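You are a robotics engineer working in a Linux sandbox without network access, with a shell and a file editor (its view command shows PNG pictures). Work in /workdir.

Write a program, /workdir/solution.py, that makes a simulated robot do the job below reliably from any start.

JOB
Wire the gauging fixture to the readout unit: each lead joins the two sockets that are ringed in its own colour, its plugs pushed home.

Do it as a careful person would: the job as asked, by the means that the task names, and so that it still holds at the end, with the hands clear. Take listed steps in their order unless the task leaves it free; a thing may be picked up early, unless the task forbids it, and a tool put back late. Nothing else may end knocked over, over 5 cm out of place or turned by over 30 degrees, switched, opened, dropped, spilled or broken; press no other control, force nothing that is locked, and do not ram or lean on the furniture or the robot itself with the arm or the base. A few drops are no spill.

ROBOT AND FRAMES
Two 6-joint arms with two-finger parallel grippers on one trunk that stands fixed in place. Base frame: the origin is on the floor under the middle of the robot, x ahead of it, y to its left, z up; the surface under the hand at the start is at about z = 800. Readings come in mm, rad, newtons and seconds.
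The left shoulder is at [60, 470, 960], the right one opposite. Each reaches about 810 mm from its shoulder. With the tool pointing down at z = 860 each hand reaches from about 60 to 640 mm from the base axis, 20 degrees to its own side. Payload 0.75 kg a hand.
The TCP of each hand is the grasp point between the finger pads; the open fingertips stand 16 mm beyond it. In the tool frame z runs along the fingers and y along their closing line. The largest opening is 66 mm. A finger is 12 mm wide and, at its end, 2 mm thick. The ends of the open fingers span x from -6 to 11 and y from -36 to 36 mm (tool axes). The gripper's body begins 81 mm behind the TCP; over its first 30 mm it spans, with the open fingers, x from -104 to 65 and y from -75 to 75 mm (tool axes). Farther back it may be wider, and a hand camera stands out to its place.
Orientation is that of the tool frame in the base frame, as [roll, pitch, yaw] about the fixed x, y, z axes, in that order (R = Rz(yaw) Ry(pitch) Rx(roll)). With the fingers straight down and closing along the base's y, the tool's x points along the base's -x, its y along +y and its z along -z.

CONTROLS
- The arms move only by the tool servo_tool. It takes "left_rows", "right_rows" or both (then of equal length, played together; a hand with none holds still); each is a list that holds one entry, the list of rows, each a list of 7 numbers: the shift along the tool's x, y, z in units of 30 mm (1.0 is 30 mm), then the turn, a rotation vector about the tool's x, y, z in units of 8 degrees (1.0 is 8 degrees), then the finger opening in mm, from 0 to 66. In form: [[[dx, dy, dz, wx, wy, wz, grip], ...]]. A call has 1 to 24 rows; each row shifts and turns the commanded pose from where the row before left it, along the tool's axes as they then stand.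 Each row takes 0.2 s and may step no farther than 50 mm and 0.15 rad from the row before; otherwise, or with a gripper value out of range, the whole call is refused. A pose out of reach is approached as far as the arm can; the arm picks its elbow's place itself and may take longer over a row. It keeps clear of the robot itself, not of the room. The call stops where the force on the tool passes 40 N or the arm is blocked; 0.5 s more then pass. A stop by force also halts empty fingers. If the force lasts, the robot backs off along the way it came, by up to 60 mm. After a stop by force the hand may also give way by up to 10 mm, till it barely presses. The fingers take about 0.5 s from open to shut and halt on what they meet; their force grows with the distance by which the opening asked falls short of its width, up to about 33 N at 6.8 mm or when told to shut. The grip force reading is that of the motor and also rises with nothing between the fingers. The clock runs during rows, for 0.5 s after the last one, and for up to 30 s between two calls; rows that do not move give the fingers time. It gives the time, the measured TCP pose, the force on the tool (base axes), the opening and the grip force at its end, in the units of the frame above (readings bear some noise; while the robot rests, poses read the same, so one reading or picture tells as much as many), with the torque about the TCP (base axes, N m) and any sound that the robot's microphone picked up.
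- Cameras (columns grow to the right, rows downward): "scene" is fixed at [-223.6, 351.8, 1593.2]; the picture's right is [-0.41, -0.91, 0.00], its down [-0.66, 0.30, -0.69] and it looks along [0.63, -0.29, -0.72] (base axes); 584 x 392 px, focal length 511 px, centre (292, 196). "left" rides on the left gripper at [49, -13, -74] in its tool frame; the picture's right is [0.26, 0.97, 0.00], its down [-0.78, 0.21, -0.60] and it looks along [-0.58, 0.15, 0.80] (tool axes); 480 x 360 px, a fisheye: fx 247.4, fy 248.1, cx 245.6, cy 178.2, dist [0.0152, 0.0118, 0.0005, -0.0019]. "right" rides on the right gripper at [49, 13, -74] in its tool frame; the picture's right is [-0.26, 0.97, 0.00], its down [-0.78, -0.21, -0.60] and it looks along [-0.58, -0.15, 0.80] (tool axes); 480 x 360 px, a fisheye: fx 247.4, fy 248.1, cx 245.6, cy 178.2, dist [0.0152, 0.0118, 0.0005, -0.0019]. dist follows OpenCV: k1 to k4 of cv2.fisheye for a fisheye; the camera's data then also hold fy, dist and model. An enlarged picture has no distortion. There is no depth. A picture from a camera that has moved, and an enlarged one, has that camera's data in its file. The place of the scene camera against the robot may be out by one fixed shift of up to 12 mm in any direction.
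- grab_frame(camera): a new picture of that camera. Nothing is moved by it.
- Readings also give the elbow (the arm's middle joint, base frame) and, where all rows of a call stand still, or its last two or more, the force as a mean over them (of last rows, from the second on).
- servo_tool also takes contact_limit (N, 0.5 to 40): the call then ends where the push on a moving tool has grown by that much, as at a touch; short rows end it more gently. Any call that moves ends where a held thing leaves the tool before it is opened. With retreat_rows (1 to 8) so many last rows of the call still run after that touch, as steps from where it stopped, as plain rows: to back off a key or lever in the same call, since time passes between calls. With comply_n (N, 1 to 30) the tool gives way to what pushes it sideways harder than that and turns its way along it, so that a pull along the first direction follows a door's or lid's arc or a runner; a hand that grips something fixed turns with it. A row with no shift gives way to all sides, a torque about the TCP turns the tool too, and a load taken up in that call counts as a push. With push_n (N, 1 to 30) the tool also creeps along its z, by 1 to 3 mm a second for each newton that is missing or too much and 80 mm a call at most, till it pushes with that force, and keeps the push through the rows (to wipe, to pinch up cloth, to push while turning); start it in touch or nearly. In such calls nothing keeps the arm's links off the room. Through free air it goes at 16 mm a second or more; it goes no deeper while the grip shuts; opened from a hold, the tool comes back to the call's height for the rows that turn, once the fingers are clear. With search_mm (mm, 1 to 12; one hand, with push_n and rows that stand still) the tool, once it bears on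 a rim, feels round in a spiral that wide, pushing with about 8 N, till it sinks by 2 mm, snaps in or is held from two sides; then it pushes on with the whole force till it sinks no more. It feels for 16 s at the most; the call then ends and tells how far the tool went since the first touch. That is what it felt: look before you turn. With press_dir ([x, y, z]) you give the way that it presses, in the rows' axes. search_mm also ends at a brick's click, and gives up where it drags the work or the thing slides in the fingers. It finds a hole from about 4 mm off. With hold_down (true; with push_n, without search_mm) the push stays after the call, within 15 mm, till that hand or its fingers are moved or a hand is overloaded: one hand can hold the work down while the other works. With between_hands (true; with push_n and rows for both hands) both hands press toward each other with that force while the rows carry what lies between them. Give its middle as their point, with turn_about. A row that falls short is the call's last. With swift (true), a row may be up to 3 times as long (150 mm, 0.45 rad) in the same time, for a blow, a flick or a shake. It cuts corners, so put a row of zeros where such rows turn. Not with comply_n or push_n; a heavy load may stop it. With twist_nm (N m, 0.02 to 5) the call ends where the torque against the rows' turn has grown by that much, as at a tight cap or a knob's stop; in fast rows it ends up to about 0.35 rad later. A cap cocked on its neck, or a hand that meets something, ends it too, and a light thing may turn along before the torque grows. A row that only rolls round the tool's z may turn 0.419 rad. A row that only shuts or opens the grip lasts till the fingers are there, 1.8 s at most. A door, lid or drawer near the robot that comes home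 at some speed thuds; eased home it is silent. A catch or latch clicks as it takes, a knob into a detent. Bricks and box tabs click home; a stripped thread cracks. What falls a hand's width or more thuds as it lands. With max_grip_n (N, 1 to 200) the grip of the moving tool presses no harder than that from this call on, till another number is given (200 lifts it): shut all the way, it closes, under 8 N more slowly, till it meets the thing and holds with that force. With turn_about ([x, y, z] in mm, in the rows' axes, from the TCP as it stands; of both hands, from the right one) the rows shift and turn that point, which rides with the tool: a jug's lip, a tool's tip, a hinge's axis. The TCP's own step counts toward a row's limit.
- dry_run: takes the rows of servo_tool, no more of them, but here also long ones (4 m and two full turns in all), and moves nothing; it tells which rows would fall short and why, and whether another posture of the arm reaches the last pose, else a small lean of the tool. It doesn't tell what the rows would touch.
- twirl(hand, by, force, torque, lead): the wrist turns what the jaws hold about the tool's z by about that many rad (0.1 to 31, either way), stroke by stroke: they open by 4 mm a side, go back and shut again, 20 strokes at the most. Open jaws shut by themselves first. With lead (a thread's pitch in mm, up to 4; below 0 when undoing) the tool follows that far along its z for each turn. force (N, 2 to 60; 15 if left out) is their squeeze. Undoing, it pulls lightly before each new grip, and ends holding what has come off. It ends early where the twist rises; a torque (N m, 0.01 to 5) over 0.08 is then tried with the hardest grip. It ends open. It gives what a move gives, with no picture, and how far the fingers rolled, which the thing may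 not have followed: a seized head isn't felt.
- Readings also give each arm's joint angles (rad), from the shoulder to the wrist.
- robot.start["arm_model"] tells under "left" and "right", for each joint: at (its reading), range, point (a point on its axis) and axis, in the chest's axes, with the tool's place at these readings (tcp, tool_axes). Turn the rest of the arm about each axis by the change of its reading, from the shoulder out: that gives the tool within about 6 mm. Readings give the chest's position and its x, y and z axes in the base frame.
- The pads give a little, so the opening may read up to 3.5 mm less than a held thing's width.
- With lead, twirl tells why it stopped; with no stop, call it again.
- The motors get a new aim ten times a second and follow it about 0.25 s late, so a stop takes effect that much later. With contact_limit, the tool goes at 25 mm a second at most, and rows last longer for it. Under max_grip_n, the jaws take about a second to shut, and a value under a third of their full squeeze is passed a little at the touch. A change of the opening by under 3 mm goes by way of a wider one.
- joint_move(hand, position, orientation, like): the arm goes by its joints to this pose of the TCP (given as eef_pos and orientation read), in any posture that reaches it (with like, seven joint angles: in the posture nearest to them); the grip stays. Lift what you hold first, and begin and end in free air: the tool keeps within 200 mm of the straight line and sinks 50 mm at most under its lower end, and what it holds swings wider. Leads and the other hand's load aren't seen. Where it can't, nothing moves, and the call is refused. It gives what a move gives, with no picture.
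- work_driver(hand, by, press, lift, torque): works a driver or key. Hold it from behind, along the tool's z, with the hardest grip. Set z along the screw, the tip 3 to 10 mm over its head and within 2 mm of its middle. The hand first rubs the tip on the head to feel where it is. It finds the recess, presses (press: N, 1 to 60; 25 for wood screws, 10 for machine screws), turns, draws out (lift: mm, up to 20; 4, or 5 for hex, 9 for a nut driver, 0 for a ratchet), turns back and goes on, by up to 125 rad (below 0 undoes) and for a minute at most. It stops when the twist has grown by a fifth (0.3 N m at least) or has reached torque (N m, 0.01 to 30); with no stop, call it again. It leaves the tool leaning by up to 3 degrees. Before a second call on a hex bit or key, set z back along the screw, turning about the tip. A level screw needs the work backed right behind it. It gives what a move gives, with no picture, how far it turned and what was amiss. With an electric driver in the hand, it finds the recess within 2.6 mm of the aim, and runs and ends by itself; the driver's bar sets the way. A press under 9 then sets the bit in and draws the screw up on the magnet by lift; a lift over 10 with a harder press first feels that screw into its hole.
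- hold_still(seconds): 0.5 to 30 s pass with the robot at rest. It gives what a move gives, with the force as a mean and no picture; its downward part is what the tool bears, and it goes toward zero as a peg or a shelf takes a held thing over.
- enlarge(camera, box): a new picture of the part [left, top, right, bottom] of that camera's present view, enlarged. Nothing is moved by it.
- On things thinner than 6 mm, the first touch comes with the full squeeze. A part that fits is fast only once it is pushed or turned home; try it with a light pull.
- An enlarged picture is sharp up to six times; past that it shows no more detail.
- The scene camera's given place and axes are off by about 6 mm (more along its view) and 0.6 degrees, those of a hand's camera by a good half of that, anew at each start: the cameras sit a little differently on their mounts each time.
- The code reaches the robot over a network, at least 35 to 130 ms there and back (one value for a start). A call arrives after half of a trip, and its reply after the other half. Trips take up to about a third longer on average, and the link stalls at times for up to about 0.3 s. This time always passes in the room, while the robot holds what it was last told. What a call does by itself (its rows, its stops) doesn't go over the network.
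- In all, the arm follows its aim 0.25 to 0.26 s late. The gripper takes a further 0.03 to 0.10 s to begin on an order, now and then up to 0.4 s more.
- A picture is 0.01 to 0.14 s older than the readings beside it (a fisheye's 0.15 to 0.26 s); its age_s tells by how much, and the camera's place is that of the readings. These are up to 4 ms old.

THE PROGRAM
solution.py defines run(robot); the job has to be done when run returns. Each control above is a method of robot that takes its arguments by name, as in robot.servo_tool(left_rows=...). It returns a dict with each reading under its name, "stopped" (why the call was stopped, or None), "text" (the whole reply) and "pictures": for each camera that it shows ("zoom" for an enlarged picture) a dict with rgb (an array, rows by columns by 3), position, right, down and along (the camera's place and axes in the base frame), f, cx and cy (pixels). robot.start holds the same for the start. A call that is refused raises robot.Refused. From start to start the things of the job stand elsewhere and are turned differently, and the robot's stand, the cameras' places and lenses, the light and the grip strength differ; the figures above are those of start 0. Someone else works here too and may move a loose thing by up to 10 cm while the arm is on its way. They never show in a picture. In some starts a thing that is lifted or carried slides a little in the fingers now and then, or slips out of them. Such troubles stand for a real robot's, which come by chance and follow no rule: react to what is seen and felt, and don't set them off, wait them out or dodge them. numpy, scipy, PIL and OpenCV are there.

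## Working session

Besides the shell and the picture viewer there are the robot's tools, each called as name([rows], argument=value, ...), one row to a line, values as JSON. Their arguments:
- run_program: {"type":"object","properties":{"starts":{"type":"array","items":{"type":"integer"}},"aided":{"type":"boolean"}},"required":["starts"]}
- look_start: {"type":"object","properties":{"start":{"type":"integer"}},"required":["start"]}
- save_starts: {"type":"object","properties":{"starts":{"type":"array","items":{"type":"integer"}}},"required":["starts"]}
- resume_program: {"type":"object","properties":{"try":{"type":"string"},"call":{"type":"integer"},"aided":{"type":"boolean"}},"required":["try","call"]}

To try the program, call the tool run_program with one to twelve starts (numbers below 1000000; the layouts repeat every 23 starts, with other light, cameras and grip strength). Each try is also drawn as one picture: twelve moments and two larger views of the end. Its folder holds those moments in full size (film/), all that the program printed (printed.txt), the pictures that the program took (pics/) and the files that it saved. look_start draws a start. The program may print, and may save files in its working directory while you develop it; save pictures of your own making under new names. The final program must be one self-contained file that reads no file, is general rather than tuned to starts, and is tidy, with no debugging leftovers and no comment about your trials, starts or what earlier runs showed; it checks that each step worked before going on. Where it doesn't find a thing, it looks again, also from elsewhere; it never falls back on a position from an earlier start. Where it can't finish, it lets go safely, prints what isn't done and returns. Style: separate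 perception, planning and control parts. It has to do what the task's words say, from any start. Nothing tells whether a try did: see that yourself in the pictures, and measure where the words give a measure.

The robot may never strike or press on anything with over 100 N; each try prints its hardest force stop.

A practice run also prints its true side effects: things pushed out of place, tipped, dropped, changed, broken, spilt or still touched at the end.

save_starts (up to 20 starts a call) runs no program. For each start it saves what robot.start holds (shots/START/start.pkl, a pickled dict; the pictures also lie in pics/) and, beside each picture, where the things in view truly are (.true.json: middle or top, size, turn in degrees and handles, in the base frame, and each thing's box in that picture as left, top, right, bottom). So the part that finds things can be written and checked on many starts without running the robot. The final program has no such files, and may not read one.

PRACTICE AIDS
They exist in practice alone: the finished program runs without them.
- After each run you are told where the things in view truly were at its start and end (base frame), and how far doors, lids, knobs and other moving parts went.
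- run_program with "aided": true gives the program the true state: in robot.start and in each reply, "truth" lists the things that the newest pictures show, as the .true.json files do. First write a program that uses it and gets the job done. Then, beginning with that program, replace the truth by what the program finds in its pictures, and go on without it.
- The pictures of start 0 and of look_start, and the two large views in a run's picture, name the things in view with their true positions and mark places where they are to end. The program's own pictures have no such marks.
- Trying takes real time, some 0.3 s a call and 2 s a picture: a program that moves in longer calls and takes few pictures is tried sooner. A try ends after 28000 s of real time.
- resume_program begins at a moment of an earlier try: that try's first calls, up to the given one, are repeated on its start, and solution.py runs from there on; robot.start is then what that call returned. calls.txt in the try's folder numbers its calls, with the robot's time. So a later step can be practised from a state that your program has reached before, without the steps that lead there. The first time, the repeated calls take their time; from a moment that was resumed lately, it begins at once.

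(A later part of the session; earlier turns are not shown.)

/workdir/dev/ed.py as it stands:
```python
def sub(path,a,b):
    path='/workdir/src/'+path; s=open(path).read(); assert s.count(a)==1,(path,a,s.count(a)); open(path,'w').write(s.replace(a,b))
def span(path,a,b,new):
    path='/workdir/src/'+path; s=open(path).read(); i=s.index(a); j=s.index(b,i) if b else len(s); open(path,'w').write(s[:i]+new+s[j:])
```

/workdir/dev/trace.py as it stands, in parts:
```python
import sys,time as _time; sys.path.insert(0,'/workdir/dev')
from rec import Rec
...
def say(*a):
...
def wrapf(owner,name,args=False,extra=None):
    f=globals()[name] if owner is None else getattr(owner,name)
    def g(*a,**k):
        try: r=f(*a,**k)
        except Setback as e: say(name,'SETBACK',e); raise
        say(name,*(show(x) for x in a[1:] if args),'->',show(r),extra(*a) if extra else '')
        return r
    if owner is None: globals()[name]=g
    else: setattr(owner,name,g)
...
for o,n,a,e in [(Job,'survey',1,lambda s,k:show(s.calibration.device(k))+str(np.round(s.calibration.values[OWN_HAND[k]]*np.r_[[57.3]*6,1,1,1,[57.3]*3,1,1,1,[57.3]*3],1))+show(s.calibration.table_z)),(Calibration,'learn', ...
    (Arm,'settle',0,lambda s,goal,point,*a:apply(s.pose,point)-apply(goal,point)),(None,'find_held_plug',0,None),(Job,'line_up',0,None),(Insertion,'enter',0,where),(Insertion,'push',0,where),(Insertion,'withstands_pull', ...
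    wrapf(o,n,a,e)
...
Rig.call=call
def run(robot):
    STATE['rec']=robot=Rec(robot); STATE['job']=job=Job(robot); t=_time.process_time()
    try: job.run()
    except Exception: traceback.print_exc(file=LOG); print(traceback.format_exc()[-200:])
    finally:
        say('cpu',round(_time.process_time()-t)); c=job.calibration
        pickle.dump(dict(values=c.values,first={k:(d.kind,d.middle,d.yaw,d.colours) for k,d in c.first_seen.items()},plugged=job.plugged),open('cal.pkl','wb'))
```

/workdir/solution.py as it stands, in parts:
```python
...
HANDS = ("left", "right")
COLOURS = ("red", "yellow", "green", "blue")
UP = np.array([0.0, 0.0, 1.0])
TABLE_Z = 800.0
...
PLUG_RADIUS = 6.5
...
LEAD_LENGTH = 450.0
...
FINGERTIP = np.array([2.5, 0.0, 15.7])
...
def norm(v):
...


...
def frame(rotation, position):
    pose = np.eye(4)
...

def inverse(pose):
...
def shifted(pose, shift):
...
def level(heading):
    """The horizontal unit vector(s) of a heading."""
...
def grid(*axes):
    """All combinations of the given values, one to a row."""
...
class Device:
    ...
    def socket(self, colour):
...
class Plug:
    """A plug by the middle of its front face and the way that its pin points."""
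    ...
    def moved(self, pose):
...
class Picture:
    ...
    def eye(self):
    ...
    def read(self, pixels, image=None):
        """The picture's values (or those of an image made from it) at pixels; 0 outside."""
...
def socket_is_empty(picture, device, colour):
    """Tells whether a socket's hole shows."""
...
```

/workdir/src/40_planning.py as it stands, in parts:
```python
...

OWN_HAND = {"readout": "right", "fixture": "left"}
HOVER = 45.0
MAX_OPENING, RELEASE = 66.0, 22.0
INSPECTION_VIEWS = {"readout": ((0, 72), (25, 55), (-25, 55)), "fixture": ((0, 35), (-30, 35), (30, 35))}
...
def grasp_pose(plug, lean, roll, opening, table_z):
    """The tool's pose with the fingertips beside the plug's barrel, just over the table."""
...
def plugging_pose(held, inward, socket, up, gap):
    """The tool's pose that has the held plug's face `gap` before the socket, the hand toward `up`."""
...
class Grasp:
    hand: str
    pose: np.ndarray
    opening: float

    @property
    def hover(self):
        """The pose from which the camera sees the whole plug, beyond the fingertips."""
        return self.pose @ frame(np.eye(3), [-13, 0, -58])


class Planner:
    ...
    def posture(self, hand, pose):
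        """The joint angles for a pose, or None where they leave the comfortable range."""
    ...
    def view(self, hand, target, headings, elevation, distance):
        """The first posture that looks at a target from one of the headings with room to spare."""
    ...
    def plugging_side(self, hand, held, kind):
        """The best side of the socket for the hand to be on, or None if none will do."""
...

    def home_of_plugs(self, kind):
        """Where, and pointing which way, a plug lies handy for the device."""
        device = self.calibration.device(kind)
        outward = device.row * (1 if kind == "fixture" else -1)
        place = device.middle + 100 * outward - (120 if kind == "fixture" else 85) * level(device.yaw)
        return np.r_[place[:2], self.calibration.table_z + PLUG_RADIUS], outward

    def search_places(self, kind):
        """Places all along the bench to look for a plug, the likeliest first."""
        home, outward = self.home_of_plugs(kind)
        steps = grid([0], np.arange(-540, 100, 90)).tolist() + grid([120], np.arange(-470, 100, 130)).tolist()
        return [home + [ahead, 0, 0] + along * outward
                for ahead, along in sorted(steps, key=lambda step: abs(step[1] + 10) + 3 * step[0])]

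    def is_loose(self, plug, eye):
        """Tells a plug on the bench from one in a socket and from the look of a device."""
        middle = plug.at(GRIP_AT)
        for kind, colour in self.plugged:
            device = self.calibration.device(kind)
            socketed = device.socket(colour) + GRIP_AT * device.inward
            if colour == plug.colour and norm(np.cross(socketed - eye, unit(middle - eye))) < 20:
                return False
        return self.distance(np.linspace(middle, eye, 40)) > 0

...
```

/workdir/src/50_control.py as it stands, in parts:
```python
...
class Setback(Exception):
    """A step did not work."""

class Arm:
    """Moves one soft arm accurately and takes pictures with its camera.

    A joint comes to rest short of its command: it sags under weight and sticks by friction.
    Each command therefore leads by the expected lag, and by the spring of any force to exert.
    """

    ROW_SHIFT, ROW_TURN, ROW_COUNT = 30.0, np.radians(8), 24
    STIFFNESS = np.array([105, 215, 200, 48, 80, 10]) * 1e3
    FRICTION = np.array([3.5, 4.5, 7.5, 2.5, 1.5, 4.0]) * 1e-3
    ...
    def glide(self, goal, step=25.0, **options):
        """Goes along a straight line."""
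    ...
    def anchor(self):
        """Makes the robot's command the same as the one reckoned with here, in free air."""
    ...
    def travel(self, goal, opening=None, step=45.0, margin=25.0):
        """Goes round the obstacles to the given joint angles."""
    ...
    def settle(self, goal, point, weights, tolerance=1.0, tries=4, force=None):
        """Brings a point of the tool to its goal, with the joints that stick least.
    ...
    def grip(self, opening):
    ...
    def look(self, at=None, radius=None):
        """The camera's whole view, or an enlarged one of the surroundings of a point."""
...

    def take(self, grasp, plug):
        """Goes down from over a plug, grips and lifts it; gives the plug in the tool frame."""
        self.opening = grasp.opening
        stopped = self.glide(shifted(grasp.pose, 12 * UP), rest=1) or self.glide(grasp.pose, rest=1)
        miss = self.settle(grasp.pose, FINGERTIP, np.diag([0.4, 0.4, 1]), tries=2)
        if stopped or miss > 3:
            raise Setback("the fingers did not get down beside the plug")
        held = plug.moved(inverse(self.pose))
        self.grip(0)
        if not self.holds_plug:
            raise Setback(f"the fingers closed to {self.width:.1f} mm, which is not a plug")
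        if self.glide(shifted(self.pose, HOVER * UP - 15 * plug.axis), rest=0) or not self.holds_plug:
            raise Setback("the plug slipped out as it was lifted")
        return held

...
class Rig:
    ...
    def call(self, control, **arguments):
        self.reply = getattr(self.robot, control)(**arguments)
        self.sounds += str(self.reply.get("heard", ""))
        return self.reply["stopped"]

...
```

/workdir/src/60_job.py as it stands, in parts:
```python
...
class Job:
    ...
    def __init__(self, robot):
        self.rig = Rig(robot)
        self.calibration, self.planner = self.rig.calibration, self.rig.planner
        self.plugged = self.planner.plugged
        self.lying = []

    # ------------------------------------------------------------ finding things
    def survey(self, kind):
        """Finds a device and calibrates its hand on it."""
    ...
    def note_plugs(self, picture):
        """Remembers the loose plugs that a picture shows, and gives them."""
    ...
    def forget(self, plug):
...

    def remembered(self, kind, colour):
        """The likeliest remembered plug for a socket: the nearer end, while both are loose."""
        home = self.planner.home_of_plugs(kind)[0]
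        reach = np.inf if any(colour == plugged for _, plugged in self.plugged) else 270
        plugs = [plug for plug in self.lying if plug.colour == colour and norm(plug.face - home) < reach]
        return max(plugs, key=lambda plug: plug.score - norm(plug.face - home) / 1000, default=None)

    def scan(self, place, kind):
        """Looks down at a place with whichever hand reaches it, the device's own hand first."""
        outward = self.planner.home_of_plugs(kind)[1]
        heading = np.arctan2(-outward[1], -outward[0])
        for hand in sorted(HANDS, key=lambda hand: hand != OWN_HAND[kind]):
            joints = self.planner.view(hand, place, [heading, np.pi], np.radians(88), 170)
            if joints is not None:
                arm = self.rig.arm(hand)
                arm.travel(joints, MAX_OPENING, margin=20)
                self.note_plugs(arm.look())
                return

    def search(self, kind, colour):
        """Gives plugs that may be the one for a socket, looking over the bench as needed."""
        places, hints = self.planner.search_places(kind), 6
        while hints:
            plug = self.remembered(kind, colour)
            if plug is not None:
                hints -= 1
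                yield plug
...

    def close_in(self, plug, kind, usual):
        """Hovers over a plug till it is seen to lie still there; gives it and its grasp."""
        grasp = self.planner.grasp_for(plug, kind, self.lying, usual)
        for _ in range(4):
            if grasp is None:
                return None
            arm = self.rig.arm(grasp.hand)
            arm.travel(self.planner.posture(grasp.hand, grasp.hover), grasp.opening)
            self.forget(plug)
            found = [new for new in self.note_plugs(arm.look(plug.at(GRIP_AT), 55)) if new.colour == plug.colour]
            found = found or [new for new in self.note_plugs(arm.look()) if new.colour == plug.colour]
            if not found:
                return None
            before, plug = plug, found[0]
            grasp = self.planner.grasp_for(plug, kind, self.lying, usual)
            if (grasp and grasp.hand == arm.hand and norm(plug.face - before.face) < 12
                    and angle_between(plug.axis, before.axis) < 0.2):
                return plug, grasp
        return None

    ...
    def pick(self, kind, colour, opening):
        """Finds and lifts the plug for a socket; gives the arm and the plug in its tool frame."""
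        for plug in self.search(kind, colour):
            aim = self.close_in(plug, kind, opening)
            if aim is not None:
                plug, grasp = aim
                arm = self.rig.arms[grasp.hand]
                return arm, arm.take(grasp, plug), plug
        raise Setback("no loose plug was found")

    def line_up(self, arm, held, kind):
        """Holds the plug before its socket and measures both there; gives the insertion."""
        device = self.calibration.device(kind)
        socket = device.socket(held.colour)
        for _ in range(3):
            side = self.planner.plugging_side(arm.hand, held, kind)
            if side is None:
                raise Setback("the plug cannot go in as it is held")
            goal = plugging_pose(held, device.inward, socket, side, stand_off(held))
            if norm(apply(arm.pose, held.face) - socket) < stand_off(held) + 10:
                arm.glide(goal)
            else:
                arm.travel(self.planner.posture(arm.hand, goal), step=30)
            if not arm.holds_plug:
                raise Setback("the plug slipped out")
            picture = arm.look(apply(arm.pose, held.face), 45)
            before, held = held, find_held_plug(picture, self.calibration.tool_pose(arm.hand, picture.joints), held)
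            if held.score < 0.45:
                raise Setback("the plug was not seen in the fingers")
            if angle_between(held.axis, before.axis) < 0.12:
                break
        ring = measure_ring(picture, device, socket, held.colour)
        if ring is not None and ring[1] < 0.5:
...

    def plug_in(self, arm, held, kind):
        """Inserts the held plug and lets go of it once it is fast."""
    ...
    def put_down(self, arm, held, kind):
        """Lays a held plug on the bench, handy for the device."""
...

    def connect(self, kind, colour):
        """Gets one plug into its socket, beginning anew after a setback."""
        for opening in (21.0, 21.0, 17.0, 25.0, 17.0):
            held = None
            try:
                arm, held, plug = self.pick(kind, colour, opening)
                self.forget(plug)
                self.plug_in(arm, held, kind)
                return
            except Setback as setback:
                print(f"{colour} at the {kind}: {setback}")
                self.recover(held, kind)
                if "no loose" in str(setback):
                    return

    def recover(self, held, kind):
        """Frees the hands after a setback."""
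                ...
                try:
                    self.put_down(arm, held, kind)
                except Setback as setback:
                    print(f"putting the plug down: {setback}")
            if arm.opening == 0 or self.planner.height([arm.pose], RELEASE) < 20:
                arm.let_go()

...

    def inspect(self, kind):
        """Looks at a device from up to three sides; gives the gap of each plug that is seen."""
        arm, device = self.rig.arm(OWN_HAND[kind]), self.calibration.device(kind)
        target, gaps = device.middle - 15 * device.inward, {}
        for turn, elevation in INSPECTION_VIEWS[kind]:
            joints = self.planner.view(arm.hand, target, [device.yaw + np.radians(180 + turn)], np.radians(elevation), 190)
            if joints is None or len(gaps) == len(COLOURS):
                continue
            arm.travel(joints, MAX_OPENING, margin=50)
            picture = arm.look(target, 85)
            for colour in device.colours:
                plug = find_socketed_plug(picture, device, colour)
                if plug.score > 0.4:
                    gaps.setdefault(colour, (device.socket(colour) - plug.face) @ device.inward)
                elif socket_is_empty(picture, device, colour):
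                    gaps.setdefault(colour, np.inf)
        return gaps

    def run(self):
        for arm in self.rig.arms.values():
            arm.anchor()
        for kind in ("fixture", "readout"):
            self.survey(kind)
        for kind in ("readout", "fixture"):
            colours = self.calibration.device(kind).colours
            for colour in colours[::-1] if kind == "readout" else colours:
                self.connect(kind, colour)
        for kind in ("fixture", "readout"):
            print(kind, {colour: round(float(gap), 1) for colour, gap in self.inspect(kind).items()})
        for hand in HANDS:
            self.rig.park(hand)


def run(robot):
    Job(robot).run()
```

View /workdir/runs/016_start4/pics/000_scene.png

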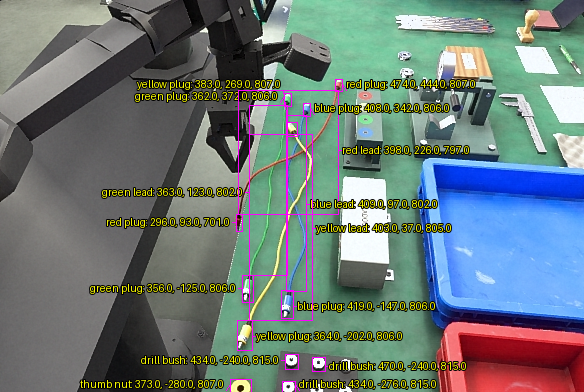

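View /workdir/runs/016_start4/pics/000_right.png

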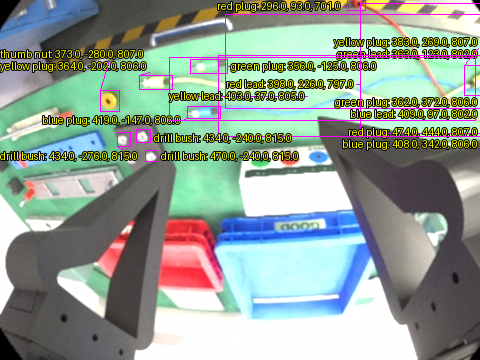

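```bash
cd /workdir; cat > /tmp/e.py <<'EOF'
import sys; sys.path.insert(0,'/workdir/dev')
from ed import *
f='60_job.py'
span(f,'    def remembered','    def close_in','''    def remembered(self, kind, colour):
        """The likeliest remembered plug for a socket: the nearer end, while both are loose."""
        home = self.planner.home_of_plugs(kind)[0]
        plugs = [plug for plug in self.lying if plug.colour == colour]
        if len(plugs) < 2 and all(colour != plugged for _, plugged in self.plugged):
            plugs = [plug for plug in plugs if norm(plug.face - home) < 0.6 * LEAD_LENGTH]
        return max(plugs, key=lambda plug: plug.score - norm(plug.face - home) / 500, default=None)

    def search(self, kind, colour):
        """Gives plugs that may be the one for a socket, looking over the bench as needed."""
        views, hints = self.planner.search_views(kind), 6
        while hints:
            plug = self.remembered(kind, colour)
            if plug is not None:
                hints -= 1
                yield plug
                self.forget(plug)
                continue
            hand, joints = next(views, (None, None))
            if hand is None:
                return
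            arm = self.rig.arm(hand)
            arm.travel(joints, MAX_OPENING, margin=20)
            self.note_plugs(arm.look())

''')
span('40_planning.py','    def search_places','    def is_loose','''    def search_views(self, kind):
        """Hands and postures that look down all along the bench, at the likeliest places first."""
        home, outward = self.home_of_plugs(kind)
        heading = np.arctan2(-outward[1], -outward[0])
        steps = grid([0], np.arange(-540, 200, 90)).tolist() + grid([120], np.arange(-470, 200, 130)).tolist()
        steps.sort(key=lambda step: abs(step[1] + 10) + 2 * step[0])
        for hand in sorted(HANDS, key=lambda hand: hand != OWN_HAND[kind]):
            for ahead, along in list(steps):
                place = home + [ahead, 0, 0] + along * outward
                joints = self.view(hand, place, [heading, np.pi], np.radians(88), 170)
                if joints is not None:
                    steps.remove([ahead, along])
                    yield hand, joints

''')
sub('40_planning.py','''    def home_of_plugs''','''    def socketed_grasp(self, plug, kind):
        """A grasp on a plug that stands in a socket, and the plug in the tool frame."""
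        model = Plug(plug.colour, np.array([0, 0, TABLE_Z + PLUG_RADIUS]), level(0))
        for lean, hand in itertools.product((30, 14), sorted(HANDS, key=lambda hand: hand != OWN_HAND[kind])):
            held = model.moved(inverse(grasp_pose(model, np.radians(lean), 0, RELEASE, TABLE_Z)))
            side = self.plugging_side(hand, held, kind)
            if side is not None:
                return Grasp(hand, plugging_pose(held, plug.axis, plug.face, side, 0), RELEASE), held
        return None, None

    def home_of_plugs''')
sub(f,'''        raise Setback("no loose plug was found")''','''        raise NotFound("no loose plug was found")''')
span(f,'    def connect(self','    def recover','''    def connect(self, kind, colour):
        """Gets one plug into its socket, beginning anew after a setback."""
        for opening in (21.0, 21.0, 17.0, 25.0, 17.0):
            held = None
            try:
                arm, held = self.pull_out(kind, colour) or self.pick(kind, colour, opening)
                self.plug_in(arm, held, kind)
                return
            except Setback as setback:
                print(f"{colour} at the {kind}: {setback}")
                self.recover(held, kind)
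                if isinstance(setback, NotFound):
                    return

''')
sub(f,'''                return arm, arm.take(grasp, plug), plug
''','''                held = arm.take(grasp, plug)
                self.forget(plug)
                return arm, held
''')
sub(f,'''    def line_up(''','''    def pull_out(self, kind, colour):
        """Takes the plug that stands loose in a socket, if there is one; gives what `pick` does."""
        plug = self.unseated.pop((kind, colour), None)
        if plug is None:
            return None
        grasp, held = self.planner.socketed_grasp(plug, kind)
        if grasp is None:
            raise Setback("the loose plug is out of reach")
        arm = self.rig.arm(grasp.hand)
        arm.travel(self.planner.posture(arm.hand, grasp.pose @ frame(np.eye(3), -35 * UP)), grasp.opening)
        arm.close_on(grasp)
        arm.glide(shifted(arm.pose, -25 * plug.axis), 8)
        return arm, held

    def line_up(''')
span(f,'    def inspect(','def run(robot)','''    def inspect(self, kind):
        """Looks at a device from up to three sides and notes the plugs that are out or loose."""
        arm, device = self.rig.arm(OWN_HAND[kind]), self.calibration.device(kind)
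        target, unsure = device.middle - 15 * device.inward, set(COLOURS)
        faults = {}
        for turn, elevation in np.radians(INSPECTION_VIEWS[kind]):
            joints = self.planner.view(arm.hand, target, [device.yaw + np.pi + turn], elevation, 190)
            if joints is None or not unsure:
                continue
            arm.travel(joints, MAX_OPENING, margin=50)
            picture = arm.look(target, 85)
            for colour in sorted(unsure):
                plug = find_socketed_plug(picture, device, colour)
                gap = (device.socket(colour) - plug.face) @ device.inward
                if plug.score > 0.4 and gap < SEATED:
                    unsure.remove(colour)
                elif plug.score > 0.4:
                    faults[colour] = Plug(colour, device.socket(colour) - gap * device.inward, device.inward)
                elif socket_is_empty(picture, device, colour):
                    faults.setdefault(colour, None)
        for colour in unsure & set(faults):
            self.plugged.discard((kind, colour))
            self.unseated[kind, colour] = faults[colour]

    # ------------------------------------------------------------ the whole

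    def open_sockets(self, kinds=("readout", "fixture")):
        """The sockets still to do; each hand works toward its own side, away from its plugs."""
        sockets = []
        for kind in kinds:
            colours = self.calibration.first_seen[kind].colours if kind in self.calibration.first_seen else COLOURS
            sockets += [(kind, colour) for colour in (colours[::-1] if kind == "readout" else colours)]
        return [socket for socket in sockets if socket not in self.plugged]

    def attempt(self, step, *arguments):
        """Takes a step that the job can go on without."""
        try:
            step(*arguments)
        except Setback as setback:
            print(f"{step.__name__.replace('_', ' ')}: {setback}")

    def wire(self):
        for arm in self.rig.arms.values():
            arm.anchor()
        for kind in OWN_HAND:
            self.survey(kind)
        for _ in range(3):
            for kind, colour in self.open_sockets():
                self.connect(kind, colour)
            for kind in OWN_HAND:
                self.attempt(self.inspect, kind)
            if not self.open_sockets():
                return

    def run(self):
        self.attempt(self.wire)
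        for hand in HANDS:
            self.attempt(self.rig.park, hand)
        left = [f"{colour} at the {kind}" for kind, colour in self.open_sockets()]
        print("Not done: " + ", ".join(left) if left else "All four leads are connected.")


''')
sub(f,'''                try:
                    self.put_down(arm, held, kind)
                except Setback as setback:
                    print(f"putting the plug down: {setback}")
''','''                self.attempt(self.put_down, arm, held, kind)
''')
sub(f,'''        self.lying = []
''','''        self.lying, self.unseated = [], {}
''')
sub('40_planning.py','''OWN_HAND = {"readout": "right", "fixture": "left"}
HOVER = 45.0
''','''OWN_HAND = {"fixture": "left", "readout": "right"}
HOVER, SEATED = 45.0, 3.0
''')
f='50_control.py'
sub(f,'''class Arm:
''','''class NotFound(Setback):
    """A thing was not seen, wherever the cameras looked."""


class Arm:
''')
span(f,'    def take(','    @property\n    def holds_plug','''    def close_on(self, grasp):
        """Brings the open fingers to a grasp and shuts them on the plug there."""
        self.opening = grasp.opening
        stopped = self.glide(grasp.pose, rest=1)
        if stopped or self.settle(grasp.pose, FINGERTIP, np.diag([0.4, 0.4, 1]), tries=2) > 3:
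            raise Setback("the fingers did not get beside the plug")
        self.grip(0)
        if not self.holds_plug:
            raise Setback(f"the fingers closed to {self.width:.1f} mm, which is not a plug")

    def take(self, grasp, plug):
        """Goes down from over a plug, grips and lifts it; gives the plug in the tool frame."""
        self.opening = grasp.opening
        if self.glide(shifted(grasp.pose, 12 * UP), rest=1):
            raise Setback("something is in the way of the fingers")
        self.close_on(grasp)
        held = plug.moved(inverse(self.pose))
        if self.glide(shifted(self.pose, HOVER * UP - 15 * plug.axis), rest=0) or not self.holds_plug:
            raise Setback("the plug slipped out as it was lifted")
        return held

''')
sub(f,'''        self.reply = getattr(self.robot, control)(**arguments)
''','''        """Uses one of the robot's controls; tells why it was stopped or refused, if it was."""
        try:
            self.reply = getattr(self.robot, control)(**arguments)
        except self.robot.Refused as refusal:
            return f"refused ({refusal})"
''')
EOF
python /tmp/e.py; python - <<'EOF'
s=open('/workdir/dev/trace.py').read()
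s=s.replace("(Job,'inspect',0,None)]","(Job,'inspect',1,lambda s,k:str(s.open_sockets())),(None,'find_socketed_plug',0,lambda p,d,c:''),(Job,'pull_out',2,None)][:-1]")
s=s.replace("CAP=600","CAP=900")
s=s.replace("def run(robot):\n    STATE","_fsp=find_socketed_plug\ndef run(robot):\n    STATE")
s=s.replace(",(None,'find_socketed_plug',0,lambda p,d,c:''),(Job,'pull_out',2,None)][:-1]","]")
s=s.replace("_fsp=find_socketed_plug\n","""_fsp=find_socketed_plug
def find_socketed_plug(p,d,c):
    r=_fsp(p,d,c); say('   socketed',c,'gap %.1f score %.2f'%((d.socket(c)-r.face)@d.inward,r.score)); return r
""")
s=s.replace("    if owner is None: globals()[name]=g","    g.__name__=name\n    if owner is None: globals()[name]=g")
open('/workdir/dev/trace.py','w').write(s)
EOF
python dev/build.py dev/trace.py; python -c "import ast;ast.parse(open('/workdir/solution.py').read())"; python dev/plan.py 2>&1 | head -3
```

```text
0 V7 30/-12>0(-0.5,1.1) 30>0(-0.6,1.0) 30>0(-0.6,0.9) 30>0(-0.7,0.8) V7 30>102(1.6,0.9) 30>114(1.8,0.8) 30>114(1.7,0.9) 30>114(1.5,0.9) i i 1.3
1 V7 30/-6>0(-0.6,1.0) 30>0(-0.6,0.9) 30>0(-0.6,0.8) 30>0(-0.7,0.7) V7 30>114(1.8,0.6) 30>114(1.7,0.7) 30>114(1.7,0.8) 30>114(1.6,0.8) i i 1.3
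2 V7 30/-6>0(-0.6,1.0) 30>0(-0.6,0.9) 30>0(-0.7,0.8) 30>0(-0.7,0.7) V7 30>102(1.6,0.8) 30>114(1.9,0.7) 30>114(1.8,0.8) 30>114(1.7,0.8) i i 1.2
```

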